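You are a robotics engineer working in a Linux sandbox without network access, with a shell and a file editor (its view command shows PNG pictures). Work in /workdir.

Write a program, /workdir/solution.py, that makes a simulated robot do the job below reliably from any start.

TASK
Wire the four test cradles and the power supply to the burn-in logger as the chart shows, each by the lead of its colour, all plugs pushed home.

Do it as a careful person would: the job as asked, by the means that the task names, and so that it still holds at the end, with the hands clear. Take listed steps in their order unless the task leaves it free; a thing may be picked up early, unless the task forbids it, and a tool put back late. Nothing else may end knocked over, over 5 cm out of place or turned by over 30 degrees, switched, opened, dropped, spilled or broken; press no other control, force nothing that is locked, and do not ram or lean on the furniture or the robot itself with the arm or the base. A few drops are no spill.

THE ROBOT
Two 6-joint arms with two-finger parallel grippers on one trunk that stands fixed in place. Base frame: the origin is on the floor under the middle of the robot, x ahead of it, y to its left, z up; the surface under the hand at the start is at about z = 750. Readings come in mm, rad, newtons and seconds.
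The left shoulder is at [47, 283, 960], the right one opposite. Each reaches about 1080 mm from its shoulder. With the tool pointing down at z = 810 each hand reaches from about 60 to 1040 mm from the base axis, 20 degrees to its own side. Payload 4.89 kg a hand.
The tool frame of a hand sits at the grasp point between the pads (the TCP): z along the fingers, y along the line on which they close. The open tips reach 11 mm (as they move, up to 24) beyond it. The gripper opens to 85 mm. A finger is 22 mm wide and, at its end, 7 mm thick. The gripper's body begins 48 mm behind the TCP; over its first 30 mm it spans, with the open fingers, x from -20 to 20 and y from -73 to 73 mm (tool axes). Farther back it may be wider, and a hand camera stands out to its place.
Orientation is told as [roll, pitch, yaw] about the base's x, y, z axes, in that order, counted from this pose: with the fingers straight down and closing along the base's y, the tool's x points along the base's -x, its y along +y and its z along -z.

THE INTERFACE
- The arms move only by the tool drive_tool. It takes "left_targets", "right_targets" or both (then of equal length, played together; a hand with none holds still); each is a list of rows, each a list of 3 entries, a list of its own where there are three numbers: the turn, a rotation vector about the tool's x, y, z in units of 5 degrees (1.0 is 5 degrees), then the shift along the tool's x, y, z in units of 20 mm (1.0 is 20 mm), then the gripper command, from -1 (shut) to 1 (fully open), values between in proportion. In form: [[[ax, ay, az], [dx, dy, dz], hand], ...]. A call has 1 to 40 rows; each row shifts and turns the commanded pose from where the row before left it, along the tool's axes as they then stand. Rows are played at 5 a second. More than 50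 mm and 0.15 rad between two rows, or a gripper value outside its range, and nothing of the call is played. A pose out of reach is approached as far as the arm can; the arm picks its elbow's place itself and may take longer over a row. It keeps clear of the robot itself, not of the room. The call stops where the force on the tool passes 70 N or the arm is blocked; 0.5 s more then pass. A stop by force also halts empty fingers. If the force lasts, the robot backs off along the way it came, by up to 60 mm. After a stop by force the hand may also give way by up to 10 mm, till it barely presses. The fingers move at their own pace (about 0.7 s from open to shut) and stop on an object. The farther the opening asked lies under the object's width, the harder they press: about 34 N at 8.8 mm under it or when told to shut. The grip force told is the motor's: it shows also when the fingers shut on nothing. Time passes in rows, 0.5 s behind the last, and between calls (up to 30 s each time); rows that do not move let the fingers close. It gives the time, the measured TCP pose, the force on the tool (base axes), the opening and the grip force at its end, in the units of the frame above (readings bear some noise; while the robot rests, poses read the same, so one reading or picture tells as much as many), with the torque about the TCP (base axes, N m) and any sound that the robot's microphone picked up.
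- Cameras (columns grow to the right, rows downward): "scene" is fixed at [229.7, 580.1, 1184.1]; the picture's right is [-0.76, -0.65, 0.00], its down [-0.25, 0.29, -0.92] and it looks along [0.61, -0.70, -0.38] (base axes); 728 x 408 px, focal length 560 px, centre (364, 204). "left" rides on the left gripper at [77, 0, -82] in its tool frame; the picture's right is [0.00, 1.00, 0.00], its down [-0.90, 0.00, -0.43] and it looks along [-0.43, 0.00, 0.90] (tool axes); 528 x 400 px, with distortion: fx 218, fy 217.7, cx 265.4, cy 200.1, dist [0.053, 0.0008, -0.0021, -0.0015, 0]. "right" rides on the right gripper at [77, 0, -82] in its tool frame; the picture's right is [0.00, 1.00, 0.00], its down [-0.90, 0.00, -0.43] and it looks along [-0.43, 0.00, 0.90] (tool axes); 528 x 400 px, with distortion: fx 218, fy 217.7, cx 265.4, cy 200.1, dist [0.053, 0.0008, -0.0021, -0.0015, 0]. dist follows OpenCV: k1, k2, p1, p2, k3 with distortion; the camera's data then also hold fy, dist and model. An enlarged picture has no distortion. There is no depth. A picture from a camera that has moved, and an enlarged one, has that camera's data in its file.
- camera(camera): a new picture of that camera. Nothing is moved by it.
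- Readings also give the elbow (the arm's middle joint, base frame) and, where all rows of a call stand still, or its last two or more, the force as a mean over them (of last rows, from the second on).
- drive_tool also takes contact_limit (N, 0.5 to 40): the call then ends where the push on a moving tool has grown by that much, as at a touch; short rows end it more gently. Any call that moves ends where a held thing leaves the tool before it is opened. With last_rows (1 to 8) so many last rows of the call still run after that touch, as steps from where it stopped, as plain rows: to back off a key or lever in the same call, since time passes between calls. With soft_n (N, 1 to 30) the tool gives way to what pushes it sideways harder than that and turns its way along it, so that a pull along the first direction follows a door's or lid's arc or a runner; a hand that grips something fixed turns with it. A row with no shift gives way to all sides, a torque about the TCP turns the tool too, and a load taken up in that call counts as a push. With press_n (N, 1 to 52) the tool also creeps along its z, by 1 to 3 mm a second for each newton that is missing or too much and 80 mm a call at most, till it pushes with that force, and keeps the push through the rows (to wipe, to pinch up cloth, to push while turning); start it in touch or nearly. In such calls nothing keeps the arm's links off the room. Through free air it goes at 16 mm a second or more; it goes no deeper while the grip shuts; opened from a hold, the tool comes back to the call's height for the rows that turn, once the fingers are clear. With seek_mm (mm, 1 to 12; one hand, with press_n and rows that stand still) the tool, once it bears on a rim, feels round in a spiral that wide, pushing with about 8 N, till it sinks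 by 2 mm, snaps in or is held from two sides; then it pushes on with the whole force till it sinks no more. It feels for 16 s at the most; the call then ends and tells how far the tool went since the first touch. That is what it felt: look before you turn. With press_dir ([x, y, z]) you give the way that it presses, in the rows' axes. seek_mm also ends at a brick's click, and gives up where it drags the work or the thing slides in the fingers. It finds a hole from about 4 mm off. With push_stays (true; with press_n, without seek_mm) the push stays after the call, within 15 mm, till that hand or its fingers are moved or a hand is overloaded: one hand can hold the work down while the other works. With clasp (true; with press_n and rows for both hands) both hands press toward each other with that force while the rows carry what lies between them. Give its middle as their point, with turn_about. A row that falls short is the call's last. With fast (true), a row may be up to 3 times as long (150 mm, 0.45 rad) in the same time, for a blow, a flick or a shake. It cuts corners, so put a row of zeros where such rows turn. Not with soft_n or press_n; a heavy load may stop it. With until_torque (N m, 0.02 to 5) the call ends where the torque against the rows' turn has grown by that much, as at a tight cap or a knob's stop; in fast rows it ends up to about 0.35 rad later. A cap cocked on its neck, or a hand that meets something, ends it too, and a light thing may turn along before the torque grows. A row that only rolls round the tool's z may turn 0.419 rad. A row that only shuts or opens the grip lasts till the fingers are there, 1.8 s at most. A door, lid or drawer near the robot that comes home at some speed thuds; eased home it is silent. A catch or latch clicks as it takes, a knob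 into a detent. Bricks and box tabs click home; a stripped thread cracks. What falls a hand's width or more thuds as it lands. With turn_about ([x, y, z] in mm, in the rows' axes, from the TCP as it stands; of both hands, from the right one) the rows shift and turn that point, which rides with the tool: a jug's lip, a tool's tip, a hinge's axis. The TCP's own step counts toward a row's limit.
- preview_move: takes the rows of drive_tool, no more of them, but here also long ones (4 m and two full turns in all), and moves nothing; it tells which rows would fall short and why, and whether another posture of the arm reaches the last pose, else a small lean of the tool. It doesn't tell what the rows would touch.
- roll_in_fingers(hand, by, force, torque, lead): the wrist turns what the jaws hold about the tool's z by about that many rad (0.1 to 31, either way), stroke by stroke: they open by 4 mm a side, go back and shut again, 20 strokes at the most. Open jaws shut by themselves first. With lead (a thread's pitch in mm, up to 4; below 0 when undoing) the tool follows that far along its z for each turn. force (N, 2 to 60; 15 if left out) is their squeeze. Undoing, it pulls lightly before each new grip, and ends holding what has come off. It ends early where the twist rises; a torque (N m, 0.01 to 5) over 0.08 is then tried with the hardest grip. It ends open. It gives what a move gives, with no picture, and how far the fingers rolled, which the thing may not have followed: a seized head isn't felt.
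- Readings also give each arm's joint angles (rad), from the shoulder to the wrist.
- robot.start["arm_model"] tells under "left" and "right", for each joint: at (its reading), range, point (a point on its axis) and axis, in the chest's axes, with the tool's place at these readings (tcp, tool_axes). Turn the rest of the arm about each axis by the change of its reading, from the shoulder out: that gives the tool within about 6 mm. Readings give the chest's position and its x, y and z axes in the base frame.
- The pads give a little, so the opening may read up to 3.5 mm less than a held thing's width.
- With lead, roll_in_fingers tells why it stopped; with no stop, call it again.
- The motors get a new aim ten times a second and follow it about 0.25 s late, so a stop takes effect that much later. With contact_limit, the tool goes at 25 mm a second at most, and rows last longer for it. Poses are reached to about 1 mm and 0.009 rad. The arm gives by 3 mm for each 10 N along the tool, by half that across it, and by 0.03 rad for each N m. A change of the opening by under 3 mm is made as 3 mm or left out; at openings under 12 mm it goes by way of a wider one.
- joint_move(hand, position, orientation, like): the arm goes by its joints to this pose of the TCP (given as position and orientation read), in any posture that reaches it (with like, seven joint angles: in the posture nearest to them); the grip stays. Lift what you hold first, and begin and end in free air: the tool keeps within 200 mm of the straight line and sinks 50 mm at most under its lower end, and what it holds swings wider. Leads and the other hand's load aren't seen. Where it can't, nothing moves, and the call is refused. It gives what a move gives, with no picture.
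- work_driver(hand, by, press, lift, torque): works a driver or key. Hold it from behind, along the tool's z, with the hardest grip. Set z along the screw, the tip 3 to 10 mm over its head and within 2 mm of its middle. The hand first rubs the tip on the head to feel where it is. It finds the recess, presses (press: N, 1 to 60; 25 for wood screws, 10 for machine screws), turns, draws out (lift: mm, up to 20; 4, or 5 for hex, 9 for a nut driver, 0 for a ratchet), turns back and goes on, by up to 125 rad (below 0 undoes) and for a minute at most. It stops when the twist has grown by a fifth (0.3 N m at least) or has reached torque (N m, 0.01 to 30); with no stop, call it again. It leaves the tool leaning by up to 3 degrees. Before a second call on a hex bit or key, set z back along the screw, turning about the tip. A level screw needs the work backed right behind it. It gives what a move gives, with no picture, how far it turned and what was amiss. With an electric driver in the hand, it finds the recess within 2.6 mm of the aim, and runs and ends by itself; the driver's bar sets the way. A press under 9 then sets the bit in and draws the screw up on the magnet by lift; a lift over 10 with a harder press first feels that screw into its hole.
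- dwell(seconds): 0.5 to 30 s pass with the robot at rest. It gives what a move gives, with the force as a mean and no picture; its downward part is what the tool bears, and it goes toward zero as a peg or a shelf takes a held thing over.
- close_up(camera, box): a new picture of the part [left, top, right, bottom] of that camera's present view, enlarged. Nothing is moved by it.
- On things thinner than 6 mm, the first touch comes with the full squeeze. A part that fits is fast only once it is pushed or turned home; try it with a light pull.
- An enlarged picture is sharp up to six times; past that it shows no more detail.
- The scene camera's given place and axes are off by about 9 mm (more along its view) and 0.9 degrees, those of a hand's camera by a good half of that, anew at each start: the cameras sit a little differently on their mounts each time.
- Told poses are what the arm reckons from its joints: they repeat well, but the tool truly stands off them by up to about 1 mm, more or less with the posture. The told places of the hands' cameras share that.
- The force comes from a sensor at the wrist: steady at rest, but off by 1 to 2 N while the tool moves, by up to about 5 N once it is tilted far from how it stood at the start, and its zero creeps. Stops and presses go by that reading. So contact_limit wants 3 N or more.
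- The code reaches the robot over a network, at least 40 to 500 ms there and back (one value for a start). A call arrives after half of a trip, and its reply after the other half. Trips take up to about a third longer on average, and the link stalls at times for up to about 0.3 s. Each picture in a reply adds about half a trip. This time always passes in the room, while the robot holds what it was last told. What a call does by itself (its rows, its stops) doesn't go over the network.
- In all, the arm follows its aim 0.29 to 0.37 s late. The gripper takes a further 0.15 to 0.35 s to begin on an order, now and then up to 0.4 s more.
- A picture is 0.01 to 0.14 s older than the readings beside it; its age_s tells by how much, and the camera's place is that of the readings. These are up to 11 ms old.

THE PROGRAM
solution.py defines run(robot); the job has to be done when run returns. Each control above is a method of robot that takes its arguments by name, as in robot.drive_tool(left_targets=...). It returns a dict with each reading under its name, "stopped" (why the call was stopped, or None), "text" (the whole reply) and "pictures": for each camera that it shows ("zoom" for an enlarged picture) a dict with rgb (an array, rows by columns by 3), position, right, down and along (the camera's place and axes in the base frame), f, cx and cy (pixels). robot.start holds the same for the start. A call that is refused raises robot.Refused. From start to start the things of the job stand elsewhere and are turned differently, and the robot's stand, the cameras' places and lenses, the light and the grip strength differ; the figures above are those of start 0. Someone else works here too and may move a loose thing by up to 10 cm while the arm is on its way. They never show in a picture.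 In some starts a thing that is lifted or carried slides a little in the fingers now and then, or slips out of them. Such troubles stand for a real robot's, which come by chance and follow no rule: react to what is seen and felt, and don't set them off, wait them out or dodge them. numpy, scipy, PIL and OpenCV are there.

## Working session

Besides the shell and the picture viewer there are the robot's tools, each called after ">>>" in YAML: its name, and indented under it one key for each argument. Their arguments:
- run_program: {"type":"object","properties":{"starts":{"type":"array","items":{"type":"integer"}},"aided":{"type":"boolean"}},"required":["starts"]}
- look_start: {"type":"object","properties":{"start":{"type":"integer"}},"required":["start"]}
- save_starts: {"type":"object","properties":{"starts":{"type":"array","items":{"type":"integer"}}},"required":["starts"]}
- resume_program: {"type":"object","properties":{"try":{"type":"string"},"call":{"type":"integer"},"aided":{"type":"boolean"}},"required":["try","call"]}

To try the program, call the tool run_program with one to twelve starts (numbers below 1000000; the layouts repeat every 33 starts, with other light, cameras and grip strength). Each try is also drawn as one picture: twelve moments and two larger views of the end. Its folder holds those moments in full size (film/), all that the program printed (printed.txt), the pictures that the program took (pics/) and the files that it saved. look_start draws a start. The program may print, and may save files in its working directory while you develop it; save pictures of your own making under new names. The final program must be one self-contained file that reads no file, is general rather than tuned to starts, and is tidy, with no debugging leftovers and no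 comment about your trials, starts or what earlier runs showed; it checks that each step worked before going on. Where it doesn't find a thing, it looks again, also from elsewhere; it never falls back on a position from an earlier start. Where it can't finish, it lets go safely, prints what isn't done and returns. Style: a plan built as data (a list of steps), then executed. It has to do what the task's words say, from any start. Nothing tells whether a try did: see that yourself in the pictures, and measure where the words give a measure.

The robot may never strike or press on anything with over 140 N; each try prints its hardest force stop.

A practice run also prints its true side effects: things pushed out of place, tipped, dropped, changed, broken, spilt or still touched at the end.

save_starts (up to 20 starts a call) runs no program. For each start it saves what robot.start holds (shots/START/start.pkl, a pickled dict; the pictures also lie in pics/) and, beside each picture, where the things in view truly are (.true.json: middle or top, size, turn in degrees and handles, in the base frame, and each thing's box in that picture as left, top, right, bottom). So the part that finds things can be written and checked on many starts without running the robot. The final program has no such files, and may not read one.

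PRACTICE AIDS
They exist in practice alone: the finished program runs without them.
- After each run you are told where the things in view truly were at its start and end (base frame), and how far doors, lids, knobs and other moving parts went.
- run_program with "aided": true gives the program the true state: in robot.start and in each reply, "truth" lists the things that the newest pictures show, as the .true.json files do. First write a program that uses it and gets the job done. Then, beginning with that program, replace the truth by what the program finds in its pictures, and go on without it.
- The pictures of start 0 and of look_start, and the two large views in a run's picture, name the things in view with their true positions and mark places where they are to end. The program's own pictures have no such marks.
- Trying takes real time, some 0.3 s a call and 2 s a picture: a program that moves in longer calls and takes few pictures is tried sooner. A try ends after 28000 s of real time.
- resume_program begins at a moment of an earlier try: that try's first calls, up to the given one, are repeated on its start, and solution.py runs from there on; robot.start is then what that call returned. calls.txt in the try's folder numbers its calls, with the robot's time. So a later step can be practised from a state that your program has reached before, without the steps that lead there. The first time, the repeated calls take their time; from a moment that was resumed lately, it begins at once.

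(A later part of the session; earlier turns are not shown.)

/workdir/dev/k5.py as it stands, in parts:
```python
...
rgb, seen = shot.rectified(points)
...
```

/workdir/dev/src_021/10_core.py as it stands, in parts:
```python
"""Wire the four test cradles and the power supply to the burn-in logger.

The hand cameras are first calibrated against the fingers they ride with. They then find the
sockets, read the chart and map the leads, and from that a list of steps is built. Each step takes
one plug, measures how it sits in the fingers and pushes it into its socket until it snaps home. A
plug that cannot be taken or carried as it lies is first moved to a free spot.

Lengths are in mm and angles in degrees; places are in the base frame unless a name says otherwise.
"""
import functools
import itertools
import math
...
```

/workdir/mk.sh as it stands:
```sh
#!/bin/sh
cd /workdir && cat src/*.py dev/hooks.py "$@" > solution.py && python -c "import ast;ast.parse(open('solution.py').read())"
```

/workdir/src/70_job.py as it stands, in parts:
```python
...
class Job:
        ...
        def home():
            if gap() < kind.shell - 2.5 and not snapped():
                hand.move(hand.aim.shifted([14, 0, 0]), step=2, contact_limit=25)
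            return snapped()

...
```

```bash
cd /workdir; sed -n 1,300p src/70_job.py
```

```text
# ----------------------------------------------------------------------------------------- the job

TUG = 6.0


class Job:
    """What is known of the room, and the actions that the steps are made of."""

    def __init__(self, rig):
        self.rig = rig
        self.face = self.middle = self.bench = None
        self.sockets, self.wiring = [], {}
        # By the step that plugs them in: the loose plugs, the grips tried on them, and for the
        # seated ones the number of sounds that had been heard when they were last seen in place.
        self.plugs, self.tried, self.seated = {}, defaultdict(list), {}
        self.attempts = Counter()

    def loose_ends(self, colour):
        return [end for end in (PlugIn(colour, socket) for socket in self.wiring[colour]) if end not in self.seated]

    # ----- looking

    def hover(self, hand, eye, pitches=(0, -12, -24, -36)):
        """The pose that puts the hand's camera at a place, as upright as the arm's reach allows."""
        poses = [Pose.putting(hand.eye, np.array(eye, float), pitch=pitch) for pitch in pitches]
        return next((pose for pose in poses if hand.spare_reach(pose) > 25), poses[-1])

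    def make_room(self, hand, *places):
        """Have the other hand draw back towards the robot unless it is well clear of these places."""
        other = self.rig.other(hand)
        nearest = max(other.side * place[1] for place in places)
        if other.aim.at[0] > 450 and (other.side * other.aim.at[1] < nearest + 420 or other.aim.at[2] < BENCH_Z + 200):
            other.move(Pose([430, other.side * 340, 1040]))

    def go(self, *stages):
        """Move one hand or both through free air, if need be by way of places nearer to the shoulders."""
        hands = list(stages[0])
        if len(hands) == 1:
            self.make_room(hands[0], *(stage[hands[0]].at for stage in stages))
        if self.rig.move(*stages):
            return
        inward = {hand: np.append(70 * heading(bearing(hand.shoulder - hand.aim.at)), 0.0) for hand in hands}
        if not self.rig.move({hand: hand.aim.shifted(inward[hand]) for hand in hands},
                             {hand: stages[0][hand].shifted(inward[hand]) for hand in hands}, *stages):
            raise Trouble("an arm was held up on its way")

    def find_supply(self, views):
        left = self.rig.hands[0]
        for x, y in views:
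            left.asked_gap = FULL_GAP
            self.go({left: Pose([x, y, 1070])})
            front = supply_front(left.shot([0, 0, 528, 400]))
            if front is not None:
                yield front

    def find_sockets(self):
        """Look along the boxes from above and from low in front, starting at the supply."""
        fronts = self.find_supply([(720, 230), (780, 330), (660, 120), (760, 0)])
        for (face, start), shift in zip(fronts, (0, 35, -35, 15)):
            sightings = []
            for along, back, up, pitch in ((-20, 130, 190, -25), (-150, 185, 125, -50), (-280, 130, 190, -25)):
                sides = dict(zip(self.rig.hands, start + shift + along - np.array([0, 370])))
                for hand in sides:
                    hand.asked_gap = FULL_GAP
                self.rig.move({hand: self.hover(hand, [face - back, y, BENCH_Z + up], [pitch, pitch - 12])
                               for hand, y in sides.items()})
                for hand, y in sides.items():
                    shot = hand.look([[face, y + dy, BENCH_Z + dz] for dy, dz in grid([-150, 150], [5, BOX_HEIGHT])])
                    sightings += sight_sockets(hand, shot, face)
            self.sockets = gather_sockets(sightings) if sightings else []
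            if Counter(socket.kind for socket in self.sockets) == SOCKET_COUNTS:
                self.face = np.mean([socket.at[0] for socket in self.sockets])
                self.middle = (self.sockets[0].at[1] + self.sockets[-1].at[1]) / 2
                return
        raise Trouble("the ten sockets were not all found")

    def read_wiring(self):
        logger = np.mean([socket.at[1] for socket in self.sockets if socket.kind is WIDE])
        hand = self.rig.hands[int(logger < 0)]
        for back, aside, up, half in ((170, 0, 170, 175), (130, 25, 170, 175), (210, -30, 200, 250), (150, -40, 190, 190)):
            self.go({hand: self.hover(hand, [self.face - back, logger + aside, BENCH_Z + up], [-68])})
            board = [[self.face + 160, logger + dy, BENCH_Z + dz] for dy, dz in grid([-half, half], [50, 210])]
            self.wiring = read_chart(hand.look(board), self.sockets) or {}
            if self.wiring:
                return
        raise Trouble("the chart could not be read")

    def enter(self, shot, close=False):
        """Add a shot to the map, leaving out the plugs that are in their sockets."""
        self.bench.add(shot, close)
        for colour, socket in self.seated:
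            ends = np.array([socket.at - [socket.kind.length + 4, 0, 0], socket.at])
            shadows = shot.eye + (ends - shot.eye) * (shot.eye[2] - BENCH_Z - 4) / (shot.eye[2] - socket.at[2])
            self.bench.likeness[colour][self.bench.near(shadows[:, :2], socket.kind.width / 2 + 5)] = 0

    def survey(self):
        """Map the bench with both hands, check the seated plugs and find the loose ones."""
        for hand in self.rig.hands:
            hand.asked_gap = FULL_GAP
        self.rig.move({hand: self.hover(hand, [self.face - 175, self.middle + hand.side * 250, BENCH_Z + 370])
                       for hand in self.rig.hands})
        shots = [hand.look([[self.face - back, self.middle + hand.side * out, BENCH_Z]
                            for back, out in grid([-25, 265], outs)])
                 for hand in self.rig.hands for outs in ([-20, 290], [260, 570])]
        for end, heard in list(self.seated.items()):
            shot = min(shots, key=lambda shot: abs(shot.project(end.socket.at) - np.array(shot.rgb.shape[1::-1]) / 2)[0])
            if seated_contrast(shot, *end) > 0.2:
                self.seated[end] = len(self.rig.sounds)
            elif any("pop" in sound for sound in self.rig.sounds[heard:]):
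                del self.seated[end]
        self.bench = Bench(self.face, self.middle)
        for shot in shots:
            self.enter(shot)
        self.match_plugs()

    def match_plugs(self):
        """Find in the map the plug for each socket that is still empty."""
        self.plugs = {}
        for colour in COLOURS:
            ends = self.loose_ends(colour)
            plugs = self.bench.find_plugs(colour, [end.socket.kind for end in ends]) if ends else []
            cost = [[np.sum((plug.at - end.socket.at[:2]) ** 2) + 1e9 * (plug.kind is not end.socket.kind)
                     for end in ends] for plug in plugs]
            if plugs:
                self.plugs.update({ends[k]: plugs[j] for j, k in zip(*linear_sum_assignment(cost))})

    def look_down(self, places, half_size):
        """Map the bench round a place for each hand afresh, from close above it."""
        stage = {}
        for hand, (x, y) in places.items():
            poses = [Pose.putting(hand.eye, np.array([min(x - 25 + 3.5 * pitch, self.face - 50), y, BENCH_Z + 225 + pitch]),
                                  pitch=pitch) for pitch in (0, -10, -20, -28)]
            stage[hand] = next((pose for pose in poses if hand.spare_reach(pose) > 30), poses[-1])
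            hand.asked_gap = FULL_GAP
        self.go(stage)
        for hand, place in places.items():
            corners = place + grid([-1, 1], [-1, 1]) * half_size
            self.enter(hand.look(np.insert(corners, 2, BENCH_Z, axis=1)), close=True)

    def find(self, *ends):
        """Make sure that these plugs are in the map; if they are not, go over the bench from close by."""
        for shift in (0, 60):
            if all(end in self.plugs for end in ends):
                return
            for out in (390, 200, 10):
                self.look_down({hand: np.array([self.face - 125, self.middle + out + shift - back])
                                for hand, back in zip(self.rig.hands, (0, 440))}, [125, 150])
            self.match_plugs()
        if not all(end in self.plugs for end in ends):
            raise Trouble("a plug was not found")

    def look_closely(self, ends):
        """Place a plug for each hand more exactly, from just above it."""
        self.look_down({hand: middle_of(self.plugs[end]) for hand, end in ends.items()}, [75, 100])
        for end in ends.values():
            plug = self.plugs[end]
            fits = [self.bench.plug_at(plug.colour, plug.kind, blob) for blob in self.bench.blobs(plug.colour)
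                    if np.linalg.norm(blob - middle_of(plug)) < 40]
            if max((fit.fit for fit in fits), default=0) < 0.5:
                raise Trouble("the plug is not where it was")
            self.plugs[end] = max(fits, key=lambda fit: fit.fit)

    def left_to_right(self, colour):
        """The loose ends of a lead that are in the map."""
        return sorted((end for end in self.plugs if end.colour == colour), key=lambda end: -self.plugs[end].at[1])

    def lines(self):
        """The course of each lead that has both plugs loose, from left to right."""
        plugs = {colour: [self.plugs[end] for end in self.left_to_right(colour)] for colour in COLOURS}
        return {colour: self.bench.trace(*pair) for colour, pair in plugs.items() if len(pair) == 2}

    # ----- choosing

    def heights(self, plug, trail=(), cords=True):
        """How high things stand on the bench, but for a plug and a stretch of its cord."""
        bench = self.bench
        own = bench.footprint(plug, 2.3)
        if len(trail):
            own |= bench.near([at for at, _ in trail], CORD / 2 + 2.3)
        loose = np.zeros(own.shape, np.float32)
        for colour, likeness in bench.likeness.items():
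            there = gaussian_filter(likeness, 0.8) > 0.5
            height = np.full(own.shape, CORD)
            across = there & bench.footprint(plug, -1.5)
            if colour != plug.colour and colour in COLOURS and across.sum() > 20:
                height[bench.near(bench.cells[across].mean(0), 25)] = PLUG_HEIGHT + CORD
            for end in self.seated:
                if end.colour == colour:
                    away = np.linalg.norm(bench.cells - end.socket.at[:2] + [36, 0], axis=2)
                    height = np.maximum(height, 44 * ramp(-away, -100, -15))
            loose = np.maximum(loose, height * there * cords)
        thick = cv2.morphologyEx((~own & (loose > 0)).astype(np.uint8), cv2.MORPH_OPEN, disc(9))
        loose = np.maximum(loose, thick * PLUG_HEIGHT)
        for other in self.plugs.values():
            if other.colour != plug.colour:
                loose = np.maximum(loose, bench.footprint(other, 0) * PLUG_HEIGHT)
        heights = np.pad(loose * ~own, ((0, 220), (0, 0))).astype(np.float32)
        beyond = bench.corner[0] + np.arange(len(heights))[:, None] - self.face
        sides = bench.cells[0, :, 1]
        heights[(beyond >= 0) & (sides < self.sockets[0].at[1] + 45) & (sides > self.sockets[-1].at[1] - 55)] = BOX_HEIGHT
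        for socket in self.sockets:
            aside = abs(sides - socket.at[1])
            if socket.kind is NARROW:
                heights[(beyond > 8) & (aside < 50)] = 105
            if any(end.socket is socket for end in self.seated):
                heights[(beyond > -40) & (beyond < 0) & (aside < socket.kind.width / 2 + 3)] = socket.at[2] - BENCH_Z + 8
        heights[beyond.ravel() > 80] = 300
        return heights, cv2.dilate(heights, disc(5))

    def reaches(self, hand, hold, socket):
        return hand.spare_reach(hold.pose(socket.place(hand) + [8, 0, 0])) > 12

    def best_grip(self, end, hands, to_plug_in):
        """The best way to take a plug. If it is to be plugged in, a grip that can push it home is
        preferred, and as a last resort one on its cord will do to move it."""
        plug, socket = self.plugs[end], end.socket

        def style(grip):
            return grip.firm, grip.width, grip.height, *np.round(grip.pose.angles[:2])

        def rated(grip):
            far = grip.hand.side * (socket.at[1] if grip.firm else plug.at[1]) < 0
            return grip._replace(cost=grip.cost + 0.7 * far + 8 * (not grip.firm) + 3 * used[style(grip)])

        def best_of(grips, heights, extra):
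            best = None
            for grip in sorted(map(rated, grips), key=lambda grip: grip.cost):
                if best and best.cost <= grip.cost + extra:
                    break
                spare = min(grip.hand.spare_reach(grip.pose.shifted(UP * up)) for up in (0, 70))
                if spare < 10 or (grip.firm and not self.reaches(grip.hand, expected_hold(grip.pose, plug), socket)):
                    continue
                exact, wide = room_for(grip, self.bench, heights)
                cost = grip.cost + extra + 2 * (wide < -0.1) + 1.5 * (spare < 35)
                if exact >= -0.1 and (best is None or cost < best.cost):
                    best = grip._replace(cost=cost)
            return best

        used = Counter(map(style, self.tried[end]))
        body = [grip for hand in hands for grip in body_grips(hand, plug)]
        body = [grip._replace(firm=False) for grip in body] + [grip for grip in body if grip.firm and to_plug_in]
        choice = [best_of(body, self.heights(plug), 0)]
        if choice[0] is None or choice[0].cost > 15:
            choice.append(best_of(body, self.heights(plug, cords=False), 22))
            if to_plug_in:
                trail = self.bench.cord_of(plug, 200)
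                cord = [grip for hand in hands for grip in cord_grips(hand, trail)]
                choice.append(best_of(cord, self.heights(plug, trail), 6))
        return min(filter(None, choice), key=lambda grip: grip.cost, default=None)

    def crowding(self, places, plug, moving):
        """How badly each place would do for a plug, of whose cord some length moves with it."""
        bench = self.bench
        own = (bench.likeness[plug.colour] > 0.2) & bench.near(plug.at, moving)
        blocked = (self.heights(plug)[0][:len(own)] > 0) & ~own | ~bench.top
        room = cv2.distanceTransform((~blocked).astype(np.uint8), cv2.DIST_L2, 5)
        return 6 * np.maximum(30 - bench.sample(room, places), 0) + 2 * np.maximum(places[:, 0] - self.face + 80, 0)

    def free_spot(self, grip, end, anchor, span):
        """A cost and the pose that lays a plug down where it can be taken by an arm that reaches its socket.

        A cord that is pushed buckles and twists its plug over, so the spot keeps a span from an anchor.
        """
        plug, socket = self.plugs[end], end.socket
        places = self.bench.cells[65:245:6, 90:-90:6].reshape(-1, 2)
        distance, taut = (np.linalg.norm(places - point, axis=1) for point in (middle_of(plug), anchor))
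        cost = self.crowding(places, plug, 90) + distance / 4 + 100 * (distance < 20)
        cost += np.linalg.norm(places - socket.at[:2], axis=1) / 10 + np.maximum(0.8 * (span - taut), 0.3 * (taut - span))
        cost += sum(35 * fouling(anchor, places, line) for colour, line in self.lines().items() if colour != plug.colour)
        for other in self.seated:
            span = np.linalg.norm(places - other.socket.at[:2], axis=1)
            cost += 2 * np.maximum(100 - span, 0) + (other.colour == plug.colour) * 5 * np.maximum(span - 380, 0)
        for k in np.argsort(cost)[:2000]:
            along = plug.yaw + np.clip(wrap(bearing(places[k] - anchor) - plug.yaw), -60, 60)
            for yaw in along - np.sign(along) * np.array([0, 40, 80]):
                laid = plug._replace(at=places[k] + heading(yaw) * plug.kind.length / 2, yaw=yaw)
                pose = moved(grip.pose, plug, laid.at, yaw)
                retakes = (next(body_grips(hand, laid)) for hand in self.rig.hands)
                if (grip.hand.spare_reach(pose.shifted(UP * 60)) > 15 and any(
                        again.hand.spare_reach(again.pose.shifted(UP * 70)) > 20
                        and self.reaches(again.hand, expected_hold(again.pose, laid), socket) for again in retakes)):
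                    return cost[k], pose
        raise Trouble("there is no free spot for the plug")

    # ----- handling

    def take(self, grips):
        """Take the plug of each end with its grip; gives how each one then sits in the fingers."""
        high, low = {}, {}
        for end, grip in grips.items():
            self.tried[end].append(grip)
            hand, pose = grip.hand, grip.pose
            hand.asked_gap = grip.opening
            above = [pose.shifted([min(self.face - 60 - pose.at[0], 0), 0, up]) for up in (110, 90, 70)]
            high[hand] = next((pose for pose in above if hand.spare_reach(pose) > 15), above[-1])
            low[hand] = pose.shifted(UP * (55 if pose.at[0] > self.face - 70 else 20))
        self.go(high, low)
        return {end: self.close_on(grip, self.plugs[end]) for end, grip in grips.items()}

    def close_on(self, grip, plug):
```

```bash
cd /workdir; sed -n 300,600p src/70_job.py; cat dev/hooks.py
```

```text
    def close_on(self, grip, plug):
        """Feel down to the bench and close the fingers; gives how the plug then sits in them."""
        hand, roll = grip.hand, grip.pose.angles[0]
        hand.idle_force = hand.force
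        for up, step in ((6, 45), (0 if grip.height else -0.8 - abs(roll) / 15, 2)):
            self.feel({hand: grip.pose.shifted(UP * up)}, step, 2.0)
        short = hand.pose.at[2] - grip.pose.at[2]
        if short + grip.height > (1.5 if grip.width == CORD else 5.8):
            raise Trouble("the fingers met something on their way down")
        ground = short if short < 2 and not grip.height and (hand.force - hand.idle_force)[2] > 1.5 else 0.0
        if abs(roll) > 11:
            # Fingers that lean this far would pop the plug out: draw it aside and straighten up first.
            opening, side = grip.width + 2, -np.sign(roll)
            hand.grip(opening)
            way = [regripped(grip, opening, lean, short, side * aside) for lean, aside in ((roll, 0), (roll / 2, 17))]
            hand.move(*way, step=3, contact_limit=15)
        before = hand.force
        hand.grip(0.0)
        if short + grip.height > 2 and (hand.force - before)[2] > 2.5:
            raise Trouble("a finger has wedged a cord")
        if hand.gap < (1.5 if grip.width == CORD else PLUG_HEIGHT - 1.5):
            raise Trouble("the fingers missed the plug")
        if hand.gap > math.hypot(plug.kind.width, PLUG_HEIGHT) + 0.4:
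            raise Trouble("the fingers caught more than the plug")
        return expected_hold(hand.pose, plug._replace(width=held_width(hand, plug)), BENCH_Z + ground)

    def feel(self, goals, step, steady):
        """Move one hand or both until a lasting force is felt; tells whether they reached their poses."""
        for _ in range(4):
            gaps = {hand: hand.gap for hand in goals}
            if self.rig.move(goals, step=step, contact_limit=TUG):
                return True
            if any(hand.gap < gap - 1.5 or np.linalg.norm(hand.force - hand.idle_force) > steady
                   for hand, gap in gaps.items()):
                break
        return False

    def carry(self, *stages):
        widths = {hand: min(hand.gap, PLUG_HEIGHT) for hand in stages[0]}
        for goals in stages:
            arrived = self.feel(goals, 45, TUG - 1.5)
            if any(hand.gap < width - 1.5 for hand, width in widths.items()):
                raise Trouble("the plug slipped out")
            if not arrived:
                raise Trouble("the plug was held back")

    def lifted(self, hands, height=CARRY_Z):
        """The stages that lead up to carrying height and clear of the boxes."""
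        up = {hand: max(raised(hand.aim, height), hand.aim, key=lambda pose: pose.at[2]) for hand in hands}
        back = {hand: pose.shifted([min(self.face - 70 - pose.at[0], 0), 0, 0]) for hand, pose in up.items()}
        return [up, back] if any(pose.at[0] > self.face - 70 for pose in up.values()) else [up]

    def lower(self, goals):
        """Bring what the hands hold down onto the bench and let go of it."""
        for up, step in ((10, 45), (0.7, 2.5)):
            self.feel({hand: pose.shifted(UP * up) for hand, pose in goals.items()}, step, 2.0)
        self.release(list(goals))

    def release(self, hands):
        for hand in hands:
            hand.asked_gap = min(hand.gap + 6, FULL_GAP)
        self.rig.drive({hand: hand.still(2) for hand in hands})
        self.rig.move({hand: hand.aim.shifted(UP * 25) for hand in hands}, contact_limit=8)
        self.rig.move({hand: hand.aim.shifted([min(self.face - 60 - hand.aim.at[0], 0), 0, 70]) for hand in hands})

    def let_go(self):
        """Lay down what the hands hold and lift them clear."""
        for hand in self.rig.hands:
            hand.aim = hand.pose
        holding = [hand for hand in self.rig.hands if hand.asked_gap == 0 and hand.gap > 1.5 and hand.aim.at[2] > BENCH_Z + 40]
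        if holding:
            self.feel({hand: hand.aim.shifted([min(self.face - 100 - hand.aim.at[0], 0), 0, 0]) for hand in holding}, 45, TUG)
            self.feel({hand: raised(hand.aim, BENCH_Z + 4) for hand in holding}, 4, TUG)
        low = [hand for hand in self.rig.hands if hand.aim.at[2] < BENCH_Z + 120]
        if low:
            self.release(low)

    def topple(self, grip, plug, first_side):
        """Tip over a plug that stands on its edge; tells whether there was room for that."""
        hand, opening = grip.hand, PLUG_HEIGHT + 10
        level = grip._replace(pose=Pose.putting([0, 0, finger_length(grip.width)], grip.pose.world(
            [0, 0, finger_length(grip.width)]), yaw=grip.pose.angles[2]), opening=opening)
        heights = self.heights(plug, cords=False)
        for side in (first_side, -first_side):
            way = [regripped(level, PLUG_HEIGHT, side * lean, height, -side * aside)
                   for lean, height, aside in ((0, 7.5, 0), (25, 4.5, 4), (50, 3.5, 8))]
            away = way[-1].shifted(-30 * way[-1].axes[:, 2])
            if (min(hand.spare_reach(pose) for pose in (*way, away)) > 10
                    and min(room_for(level._replace(pose=pose), self.bench, heights)[0] for pose in way) > -3):
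                hand.grip(opening)
                self.feel({hand: way[0]}, 3, 3.0)
                hand.grip(0.0)
                hand.move(*way[1:], step=3, contact_limit=10)
                hand.grip(opening)
                hand.move(hand.aim.shifted([*(away.at - way[-1].at)[:2], 8]), step=3, contact_limit=10)
                hand.move(hand.aim.shifted(UP * 70), contact_limit=10)
                hand.move(Pose(hand.aim.at + UP * 40, yaw=hand.aim.angles[2]))
                return True
        return False

    def draw_out(self, grip, end, far):
        """Swing a held plug up and round, so that it pulls the far one to a free place; gives that place."""
        hand, plug, start = grip.hand, self.plugs[end], tail_of(far)
        swings, pulls = grid(np.arange(-60, 61, 10), np.arange(50, 171, 10)).T
        yaws = plug.yaw + wrap(bearing(plug.at - start) - plug.yaw) + swings
        ways = np.array([heading(yaw) for yaw in yaws])
        bodies, tails, fronts = (start + ways * (pulls + ahead)[:, None] for ahead in (-23, 0, 325))
        for k in np.argsort(self.crowding(bodies, far, CORD_LENGTH) + pulls / 4 + abs(swings) / 5):
            pose = raised(moved(grip.pose, plug, fronts[k], yaws[k]), BENCH_Z + 260)
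            if fronts[k, 0] < self.face - 70 and abs(fronts[k, 1] - self.middle) < 520 and hand.spare_reach(pose) > 20:
                self.make_room(hand, hand.aim.at, pose.at)
                self.carry(*self.lifted([hand]), {hand: pose})
                return tails[k]
        return start

    def put_down(self, grip, end, anchor, span):
        """Carry a held plug to a free spot and leave it there, with its cord lifted off the bench up to an anchor."""
        hand, spot = grip.hand, self.free_spot(grip, end, anchor, span)[1]
        if abs(spot.angles[0]) > 11:
            spot = regripped(grip._replace(pose=spot), grip.width + 2, spot.angles[0] / 2, 0)
        inward = np.minimum((anchor - spot.at[:2]) / 4, [self.face - 70 - spot.at[0], np.inf])
        over = raised(spot.shifted([*inward, 0]), max(BENCH_Z + 0.6 * span, CARRY_Z))
        way = [over] * int(hand.spare_reach(over) > 15) + [raised(spot, CARRY_Z)]
        self.make_room(hand, hand.aim.at, spot.at)
        self.carry(*self.lifted([hand]), *({hand: pose} for pose in way))
        self.lower({hand: spot})

    def push_home(self, hand, plug, expected, socket):
        """Push the held plug into its socket; tells whether it snapped home."""
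        kind, mouth = socket.kind, socket.place(hand)
        heard, hold = len(self.rig.sounds), expected

        def at(gap):
            return hold.pose(mouth - [gap, 0, 0])

        def gap():
            return mouth[0] - hand.pose.world(hold.front)[0]

        def home():
            if gap() < kind.shell - 2.5 and not snapped():
                hand.move(hand.aim.shifted([14, 0, 0]), step=2, contact_limit=25)
            return snapped()

        def snapped():
            return any("snap" in sound for sound in self.rig.sounds[heard:])

        for look, seek in ((False, 0), (True, 4), (False, 6), (True, 6)):
            hold = seen_hold(hand, plug, expected) if look else expected
            if not -32 < hold.pitch < 6:
                continue
            hand.move(at(kind.shell + 7), at(kind.shell + 2), step=3)
            hand.move(at(-7), step=2, contact_limit=20 if seek else 15)
            if home():
                return True
            if seek:
                hand.move(at(kind.shell + 1.5), step=4)
                self.rig.drive({hand: hand.still(10)}, press_n=25, seek_mm=seek, press_dir=hand.aim.axes[0].tolist())
                hand.aim = hand.pose
                if home():
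                    return True
            hand.move(hand.aim.shifted([gap() - kind.shell - 7, 0, 0]), step=4)
            if hand.gap < plug.width - 2:
                raise Trouble("the plug slipped out")
        return False

    def bring_to_socket(self, hand, plug, hold, socket):
        mouth = socket.place(hand)
        self.make_room(hand, hand.aim.at, mouth)
        way = [stage[hand] for stage in self.lifted([hand])]
        ready = hold.pose(np.append(mouth[:2] - [60, 0], CARRY_Z))
        if (ready.at - way[-1].at)[:2] @ heading(plug.yaw) < -40:
            # Turning first lets the cord follow in a loop instead of buckling.
            turned = Pose(way[-1].at + 0.2 * (ready.at - way[-1].at), *(0.8 * ready.angles + 0.2 * way[-1].angles))
            if hand.spare_reach(turned) > 10:
                way.append(turned)
        way += [ready, hold.pose(mouth - [30, 0, -4]), hold.pose(mouth - [plug.kind.shell + 7, 0, 0])]
        self.carry(*({hand: pose} for pose in way))

    # ----- the steps

    def pick_up(self, hand, end):
        """Take a plug only to move it; gives the grip."""
        self.look_closely({hand: end})
        grip = self.best_grip(end, [hand], False)
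        if grip is None:
            raise Trouble("there is no room for the fingers")
        self.take({end: grip})
        return grip

    def uncross(self):
        """Lift the end of a lead off those that it lies over and put it beside them; tells whether there was one."""
        lines, choices = self.lines(), []
        for colour, line in lines.items():
            others = [other for other in lines.values() if other is not line]
            for hand, end in zip(self.rig.hands, self.left_to_right(colour)):
                stretch = self.bench.overlying(line[::hand.side], others)
                grip = stretch is not None and self.best_grip(end, [hand], False)
                if grip:
                    place = stretch[-1], np.linalg.norm(np.diff(stretch, axis=0), axis=1).sum()
                    choices.append((grip.cost + self.free_spot(grip, end, *place)[0] / 6, hand, end, place))
        if choices:
            _, hand, end, place = min(choices, key=lambda choice: choice[0])
            self.put_down(self.pick_up(hand, end), end, *place)
        return bool(choices)

    def lay_out(self, step):
        """Lift a lead by both plugs and lay it straight in its lane. If it lies under another, is curled
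        up or has a plug that is hard to take, only that is put right."""
        self.attempts[step.colour] += 1
        self.find(*self.loose_ends(step.colour))
        pair, lines, attempt = self.left_to_right(step.colour), self.lines(), self.attempts[step.colour]
        ends, line = dict(zip(self.rig.hands, pair)), lines.pop(step.colour)
        if sum(self.bench.covered(line, other).sum() for other in lines.values()) > 0.8 and attempt % 6 and self.uncross():
            return
        slack = CORD_LENGTH + 60 - (line[0, 1] - line[-1, 1])
        curled = slack > 110
        if not curled:
            self.look_closely(ends)
        grips = {end: self.best_grip(end, [hand], False) for hand, end in ends.items()}
        costs = np.array([grip.cost if grip else 100 for grip in grips.values()])
        if curled or costs.max() == 100 or (attempt % 3 and costs.max() > max(18, costs.min() + 4)):
            beyond = np.array([1, -1]) * (line[[0, -1], 1] - self.middle) + max(slack, 60) - 510
            k = np.argmin(costs + np.maximum(beyond, 0) / 20)
            grip, far = self.pick_up(self.rig.hands[k], pair[k]), self.plugs[pair[1 - k]]
            anchor = tail_of(far) if curled else self.draw_out(grip, pair[k], far)
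            self.put_down(grip, pair[k], anchor, CORD_LENGTH + 15 + 20 * curled)
            return
        holds, goals = self.take(grips), {}
        for hand, end in ends.items():
            plug = self.plugs[end]._replace(width=held_width(hand, self.plugs[end]))
            laid = step.lane.laid(plug, hand.side)
            goals[hand] = holds[end].pose(np.append(laid.at, BENCH_Z + plug_height(plug) / 2),
                                          hand.aim.angles[2] + wrap(laid.yaw - plug.yaw))
        self.carry(*self.lifted(ends, CARRY_Z + 20), {hand: raised(pose, CARRY_Z + 20) for hand, pose in goals.items()})
        self.lower(goals)

    def plug_in(self, end):
        """Take a plug and push it home. One that cannot be held for that is only moved or tipped over."""
        self.attempts[end] += 1
        self.find(end)
        grip = self.best_grip(end, self.rig.hands, True)
        self.look_closely({grip.hand if grip else self.rig.hands[int(self.plugs[end].at[1] < 0)]: end})
        grip = self.best_grip(end, self.rig.hands, True)
        if grip is None:
            raise Trouble("there is no room for the fingers")
        hold, hand, kind = self.take({end: grip})[end], grip.hand, end.socket.kind
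        plug = self.plugs[end]._replace(width=held_width(hand, self.plugs[end]))
        if grip.firm and (kind is ROUND or abs(hand.gap - kind.width) < 1):
            self.bring_to_socket(hand, plug, hold, end.socket)
            if self.push_home(hand, plug, hold, end.socket):
                self.seated[end] = len(self.rig.sounds)
                hand.move(hand.aim.shifted([-0.1 * abs(hand.force[0]), 0, 0]))
                self.release([hand])
                return
            self.carry({hand: hand.aim.shifted([-25, 0, 8])})
        elif grip.width != CORD and plug.width == PLUG_HEIGHT and self.attempts[end] % 3:
            if self.topple(grip, self.plugs[end], (-1) ** self.attempts[end]):
                return
        self.put_down(grip, end, placed([-150, 0], plug.at, plug.yaw), 177)

    def finished(self, step):
        """Whether the newest survey shows the step as done."""
        if isinstance(step, PlugIn):
            return step in self.seated
        plugs = [self.plugs[end] for end in self.left_to_right(step.colour)]
        misses = [np.linalg.norm(plug.at - step.lane.laid(plug, side).at) for plug, side in zip(plugs, (1, -1))]
        return len(misses) == 2 and max(misses) < 25

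    def execute(self, plan):
        """Carry out the steps in turn, up to the first one that the next survey does not show as done."""
        actions = {LayOut: self.lay_out, PlugIn: self.plug_in}
        for step in plan:
            try:
                actions[type(step)](step)
            except Trouble:
                self.let_go()
            self.survey()
            if not self.finished(step):
                return


def run(robot):
    job = Job(Rig(robot))
    try:
        calibrate_cameras(job.rig)
        job.find_sockets()
        job.read_wiring()
        job.survey()
        while plan := make_plan(job):
            job.execute(plan)
    except (Trouble, robot.Refused) as trouble:
        print(f"stopped: {trouble}")
        job.let_go()
    if not job.wiring:
        print("not done: no lead is plugged in")
    for colour in job.wiring:
        for end in job.loose_ends(colour):
            print(f"not done: a {end.socket.kind.name} plug of the {colour} lead is not in its socket")

# ===== development hooks =====
import pickle, time, sys, traceback
np.set_printoptions(precision=2, suppress=True, linewidth=170)
T0 = time.time(); CALLS = [0]; TAG = ['']; EXTRA = {}
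def log(*a):
    with open('log.txt', 'a') as f: print(*a, file=f)
_call = Rig.call
def call(self, control, **k):
    r = _call(self, control, **k); CALLS[0] += 1
    if control == 'drive_tool':
        for h in SIDES:
            if h + '_targets' in k:
                log('  #%d %.1f' % (CALLS[0], r['clock']), h[0], len(k[h + '_targets']), r[h + '_position'], np.degrees(r[h + '_orientation']).round(1), 'F', r[h + '_wrist_force'], 'gap', r[h + '_finger_gap'], r[h + '_grasp_force'], {a: b for a, b in k.items() if 'targets' not in a and a != 'press_dir'} or '', (r['stopped'] or '')[:75], [l[:150] for l in r['text'].split('\n') if not l.startswith(('left_', 'right_', 'chest', 'clock', 'stopped', 'left joints', 'right joints'))] or '')
    elif 'heard' in r['text']: log('  #%d' % CALLS[0], control, [l for l in r['text'].split('\n') if 'heard' in l])
    return r
Rig.call = call
_picture = Hand.picture
def picture(self, box):
    p = _picture(self, box); f = sys._getframe(1)
    while f.f_code.co_name in ('look', 'shot', 'picture', '<listcomp>', 'look_down', 'g'): f = f.f_back
    name = 'p%03d_%s_%s' % (CALLS[0], TAG[0] or f.f_code.co_name, self.name[0])
    pose = self.pose
    d = dict(f=p['f'], cx=p['cx'], cy=p['cy'], png=cv2.imencode('.png', p['rgb'])[1], eye=self.eye, eye_axes=self.eye_axes, at=pose.at, angles=pose.angles, gap=self.gap, hand=self.name, truth=self.rig.reading.get('truth'), **EXTRA)
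    pickle.dump(d, open(name + '.pk', 'wb')); log('  pic', name)
    return p
Hand.picture = picture
def traced(name, show=lambda r: r):
    f = globals()[name]
    def g(*a, **k):
        t = time.process_time(); r = f(*a, **k); log('>', name, show(r), '(%.1fs)' % (time.process_time() - t)); return r
    globals()[name] = g
traced('fit_mount')

def ptxt(p): return '%s-%s(%.0f,%.0f,%.0f|%.2f%s)' % (p.kind.name[0], p.colour, *p.at, p.yaw, p.fit, ' EDGE' * (p.width != p.kind.width))
def gtxt(g): return g and '%s %s w%.0f open%.1f %s %s h%.0f cost %.1f' % (g.hand.name, 'FIRM' if g.firm else 'shift', g.width, g.opening, g.pose.at.round(1), g.pose.angles.round(0), g.height, g.cost)
def wrapm(name, before=None, after=None):
    f = getattr(Job, name); top = name in ('lay_out', 'plug_in')
    def g(self, *a, **k):
        if before: before(self, *a, **k)
        t = time.process_time()
        try: r = f(self, *a, **k)
        except Trouble as e:
            if top or name in ('find_sockets', 'read_wiring'): log('!!! %s: %s' % ('do' if top else name, e))
            raise
        except Exception as e:
            if not top: raise
            log('BUG', traceback.format_exc()); log('!!! do: BUG %s' % type(e).__name__); raise Trouble('bug')
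        if after: after(self, r, time.process_time() - t, *a, **k)
        return r
    setattr(Job, name, g)
SHOW = {'red': (0, 0, 255), 'yellow': (0, 255, 255), 'blue': (255, 80, 0), 'white': (255, 255, 255), 'black': (0, 200, 0), 'blend': (160, 0, 160)}
def savemap(job, name, plugs, grips=()):
    b = job.bench; im = np.clip(sum(b.likeness[c][..., None] * SHOW[c] for c in SHOW) + b.top[..., None] * 35., 0, 255).astype('u1')
    for p in plugs:
        k = p.kind; P = placed([[0, k.width / 2], [-k.length, k.width / 2], [-k.length, -k.width / 2], [0, -k.width / 2], [k.shell + 4, 0]], p.at, p.yaw) - b.corner
        cv2.polylines(im, [np.round(P[:, ::-1] * 16).astype('i4')], True, (255, 0, 255), 1, cv2.LINE_AA, 4)
    for grip in grips:
        for s in (1, -1):
            P = grip.pose.world([[x, s * (grip.opening / 2 + y), finger_length(grip.width)] for x, y in ((-11, 0), (11, 0), (11, 7), (-11, 7))])[:, :2] - b.corner
            cv2.polylines(im, [np.round(P[:, ::-1] * 16).astype('i4')], True, (255, 255, 0), 1, cv2.LINE_AA, 4)
    cv2.imwrite('m%03d_%s.png' % (CALLS[0], name), im[::-1, ::-1])
def _sv(j, r, t, *a, **k):
    log('> survey (%.1fs)' % t, ' '.join(ptxt(p) for p in j.plugs.values()), 'seated', len(j.seated), ' '.join(SEEN)); SEEN.clear(); savemap(j, 'survey', j.plugs.values())
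wrapm('survey', after=_sv)
SEEN = []
_sc = seated_contrast
def seated_contrast(shot, colour, socket):
    r = _sc(shot, colour, socket); SEEN.append('%s%s%.2f' % (colour[:3], socket.kind.name[0], r))
    if r <= 0.2: log('> UNSEEN', SEEN[-1])
    return r
def _do(j, step):
    head = '=== #%d t=%.0f real=%.0f step %s ' % (CALLS[0], j.rig.reading['clock'], time.time() - T0, step.colour)
    if isinstance(step, LayOut): log(head + 'lay y=%.0f depth %.0f' % (step.lane.centre[1], step.lane.depth))
    else: log(head + '%s y=%.0f' % (step.socket.kind.name, step.socket.at[1])); EXTRA.update(colour=step.colour, kind=step.socket.kind.name, socket=step.socket.at, face=j.face)
wrapm('plug_in', before=_do, after=lambda j, r, t, end: log('> do', end in j.seated))
wrapm('lay_out', before=_do)
for n in ('topple', 'put_down'): wrapm(n, after=lambda j, r, t, *a, n=n: log('> ' + n, r, [h.gap for h in j.rig.hands]))
wrapm('find', before=lambda j, *ends: all(e in j.plugs for e in ends) or log('> search'))
def _take(j, grips):
    for end, g in grips.items(): log('> grip', gtxt(g))
    savemap(j, 'grip', [j.plugs[e] for e in grips], list(grips.values()))
wrapm('take', before=_take)
wrapm('close_on', after=lambda j, r, t, g, p: log('> took %.1f' % g.hand.gap, r.front.round(1)))
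wrapm('look_closely', after=lambda j, r, t, ends: [log('> close', ptxt(j.plugs[e])) for e in ends.values()])
wrapm('best_grip', after=lambda j, r, t, *a: log('> best (%.1fs)' % t, gtxt(r)))
wrapm('free_spot', after=lambda j, r, t, g, e, a, pull: log('> spot (%.1fs)' % t, e.colour, 'cost %.0f' % r[0], r[1].at.round(0), r[1].angles.round(0), 'anchor', a.round(0), 'span %.0f' % pull))
wrapm('uncross', after=lambda j, r, t: log('> uncross', r))
wrapm('draw_out', after=lambda j, r, t, g, e, far: log('> draw_out', tail_of(far).round(0), r.round(0)))
wrapm('find_sockets', after=lambda j, r, t: log('> sockets', ' '.join(s.kind.name[0] + ''.join('%s%s' % (h.name[0], p.round(1)) for h, p in s.places.items()) for s in j.sockets)))
wrapm('read_wiring', after=lambda j, r, t: log('> wiring', {c: [j.sockets.index(s) for s in e] for c, e in j.wiring.items()}))
wrapm('push_home', before=lambda j, h, p, hold, s: log('> push', hold.front.round(2), round(hold.pitch, 1)), after=lambda j, r, t, h, p, hold, s: log('> pushed', r, 'front at', (h.pose.world(hold.front) - s.place(h)).round(1)))
_plan = make_plan
def make_plan(j):
    plan = _plan(j); L = j.lines(); C = {(a, b): j.bench.covered(L[b], L[a]).sum() for a, b in itertools.permutations(L, 2)}
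    log('> make_plan', ' '.join('%s>%s%.0f' % (s.colour, 'RL'[s.lane.side > 0], s.lane.depth) for s in plan if isinstance(s, LayOut)), '|', ' '.join('%s/%s %.1f' % (*k, v) for k, v in C.items() if v > 0.25))
    return plan
_measure = seen_hold
def seen_hold(hand, plug, hold):
    EXTRA.update(hold=(hold.front, hold.pitch)); TAG[0] = 'measure_hold'; r = _measure(hand, plug, hold); TAG[0] = ''
    log('> hold', hold.front.round(1), round(hold.pitch, 1), '->', r.front.round(1), round(r.pitch, 1)); return r
_run = run
def run(robot):
    try: _run(robot)
    except Exception:
        log(traceback.format_exc()); print(traceback.format_exc()[-300:])
    log('END t=? real=%.0f' % (time.time() - T0))
```

```bash
cd /workdir; python - <<'EOF'
import re
s = open('src/10_core.py').read()
doc = '''"""Wire the four test cradles and the power supply to the burn-in logger.

The hand cameras are first calibrated against the fingers they ride with. They then find the
sockets, read the chart and map the leads, and from that a list of steps is built. The first steps
lift the loose leads off one another and lay each out straight in a lane of its own; the others each
take one plug and push it into its socket until it snaps home. The bench is looked over after every
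step, and if the step did not come off, the list is built anew from what is then seen.

Lengths are in mm and angles in degrees; places are in the base frame unless a name says otherwise.
"""
'''
s = doc + s[s.index('import functools'):]
open('src/10_core.py', 'w').write(s)
EOF
./mk.sh; diff <(cat dev/src_021/*.py) <(cat src/*.py) | head -20; cat sm.py
```

```text
4,6c4,7
< sockets, read the chart and map the leads, and from that a list of steps is built. Each step takes
< one plug, measures how it sits in the fingers and pushes it into its socket until it snaps home. A
< plug that cannot be taken or carried as it lies is first moved to a free spot.
---
> sockets, read the chart and map the leads, and from that a list of steps is built. The first steps
> lift the loose leads off one another and lay each out straight in a lane of its own; the others each
> take one plug and push it into its socket until it snaps home. The bench is looked over after every
> step, and if the step did not come off, the list is built anew from what is then seen.
import sys,re,glob
# one token for each attempt. lay: K=(styles)   plug: Kl+ ; s shift, c cord, F firm without success
SH={'a finger has wedged a cord':'WEDGE','the fingers missed the plug':'MISS','the fingers caught more than the plug':'MORE','the fingers met something on their way down':'MET','the plug was held back':'HELD','the plug slipped out':'SLIP','there is no room for the fingers':'NOROOM','the plug is not where it was':'GONE','a plug was not found':'NOTFOUND','there is no free spot for the plug':'NOSPOT','an arm was held up on its way':'ARM'}
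for run in sorted(sum((glob.glob(a) for a in sys.argv[1:]),[]),key=lambda r:(r[:8],int(r.split('start')[1]))):
    out=[]; cur=None; end=''
    for l in open(run+'/log.txt'):
        m=re.match(r'=== #(\d+) .* step (\w+) (\w+) y=(\S+)',l)
        if m:
            cur=dict(n=m[1],who={'black':'K','red':'R','blue':'B','yellow':'Y','white':'W'}[m[2]]+('=' if m[3]=='lay' else m[3][0] if m[3]!='round' else 'lr'[float(m[4])<150]),how='',res='',x='',sty=''); out.append(cur)
        elif l.startswith('END'): end=l.split()[-1]
        elif l.startswith('Traceback'): out.append(dict(n='',who='CRASH',how='',res='x',x='',sty=''))
        elif l.startswith('!!!') and not l.startswith('!!! do'): out.append(dict(n='',who=l.strip(),how='',res='x',x='',sty=''))
        elif cur is None: continue
        elif l.startswith('> grip'):
            m=re.search(r'\[\s*(\S+)[^\[]*\] h(\d) cost (\S+)',l)
            if cur['who'][1]!='=': cur['how']='F' if 'FIRM' in l else 'c' if ' w4 ' in l else 's'
            cur['sty']+=('r%d'%abs(float(m[1])) if abs(float(m[1]))>1 else '')+('^' if m[2]!='0' else '')+('!' if float(m[3])>21.9 else '')
        elif l.startswith('> took'): cur['gap']=l.split()[2]
        elif l.startswith('> topple'): cur['x']+='T' if 'True' in l else 't'
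        elif l.startswith('> put_down') and cur['who'][1]=='=': cur['x']+='D'
        elif l.startswith('> draw_out'): cur['x']+='O'
        elif l.startswith('> uncross True'): cur['x']+='X'
        elif l.startswith('> search'): cur['x']+='S'
        elif l.startswith('> UNSEEN'): cur['x']+='U'
        elif l.startswith('> hold'): cur['x']+='h'
        elif l.startswith('> pushed False'): cur['res']='NOTIN'
        elif l.startswith('> do True'): cur['how']='+'
        elif l.startswith('> do False') and cur['how']=='F': cur['how']='F('+cur.get('gap','')+')'
        elif 'leant' in l and 'LEANT' not in cur['x']: cur['x']+='LEANT'
        elif l.startswith('> close') and 'EDGE' in l: cur['x']+='e'
        elif 'seek_mm' in l: cur['x']+='~'
        elif 'pop' in l and 'heard' in l: cur['x']+='POP'
        elif 'thud' in l and 'heard' in l: cur['x']+='THUD'
        elif l.startswith('!!! do'):
            t=l[8:].strip()
            for k,v in SH.items(): t=t.replace(k,v)
            cur['res']=t.replace(' ','')
    st=int(run.split('start')[1])
    print('%d(%d) %d/10:'%(st,st%33,sum(c['how']=='+' for c in out)),' '.join(c['who']+c['how']+c['sty']+c['x']+(':'+c['res'] if c['res'] else '')+('#'+c['n'] if c['res'] or c['x'] or c['how'] not in ('+','') else '') for c in out),end)
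```

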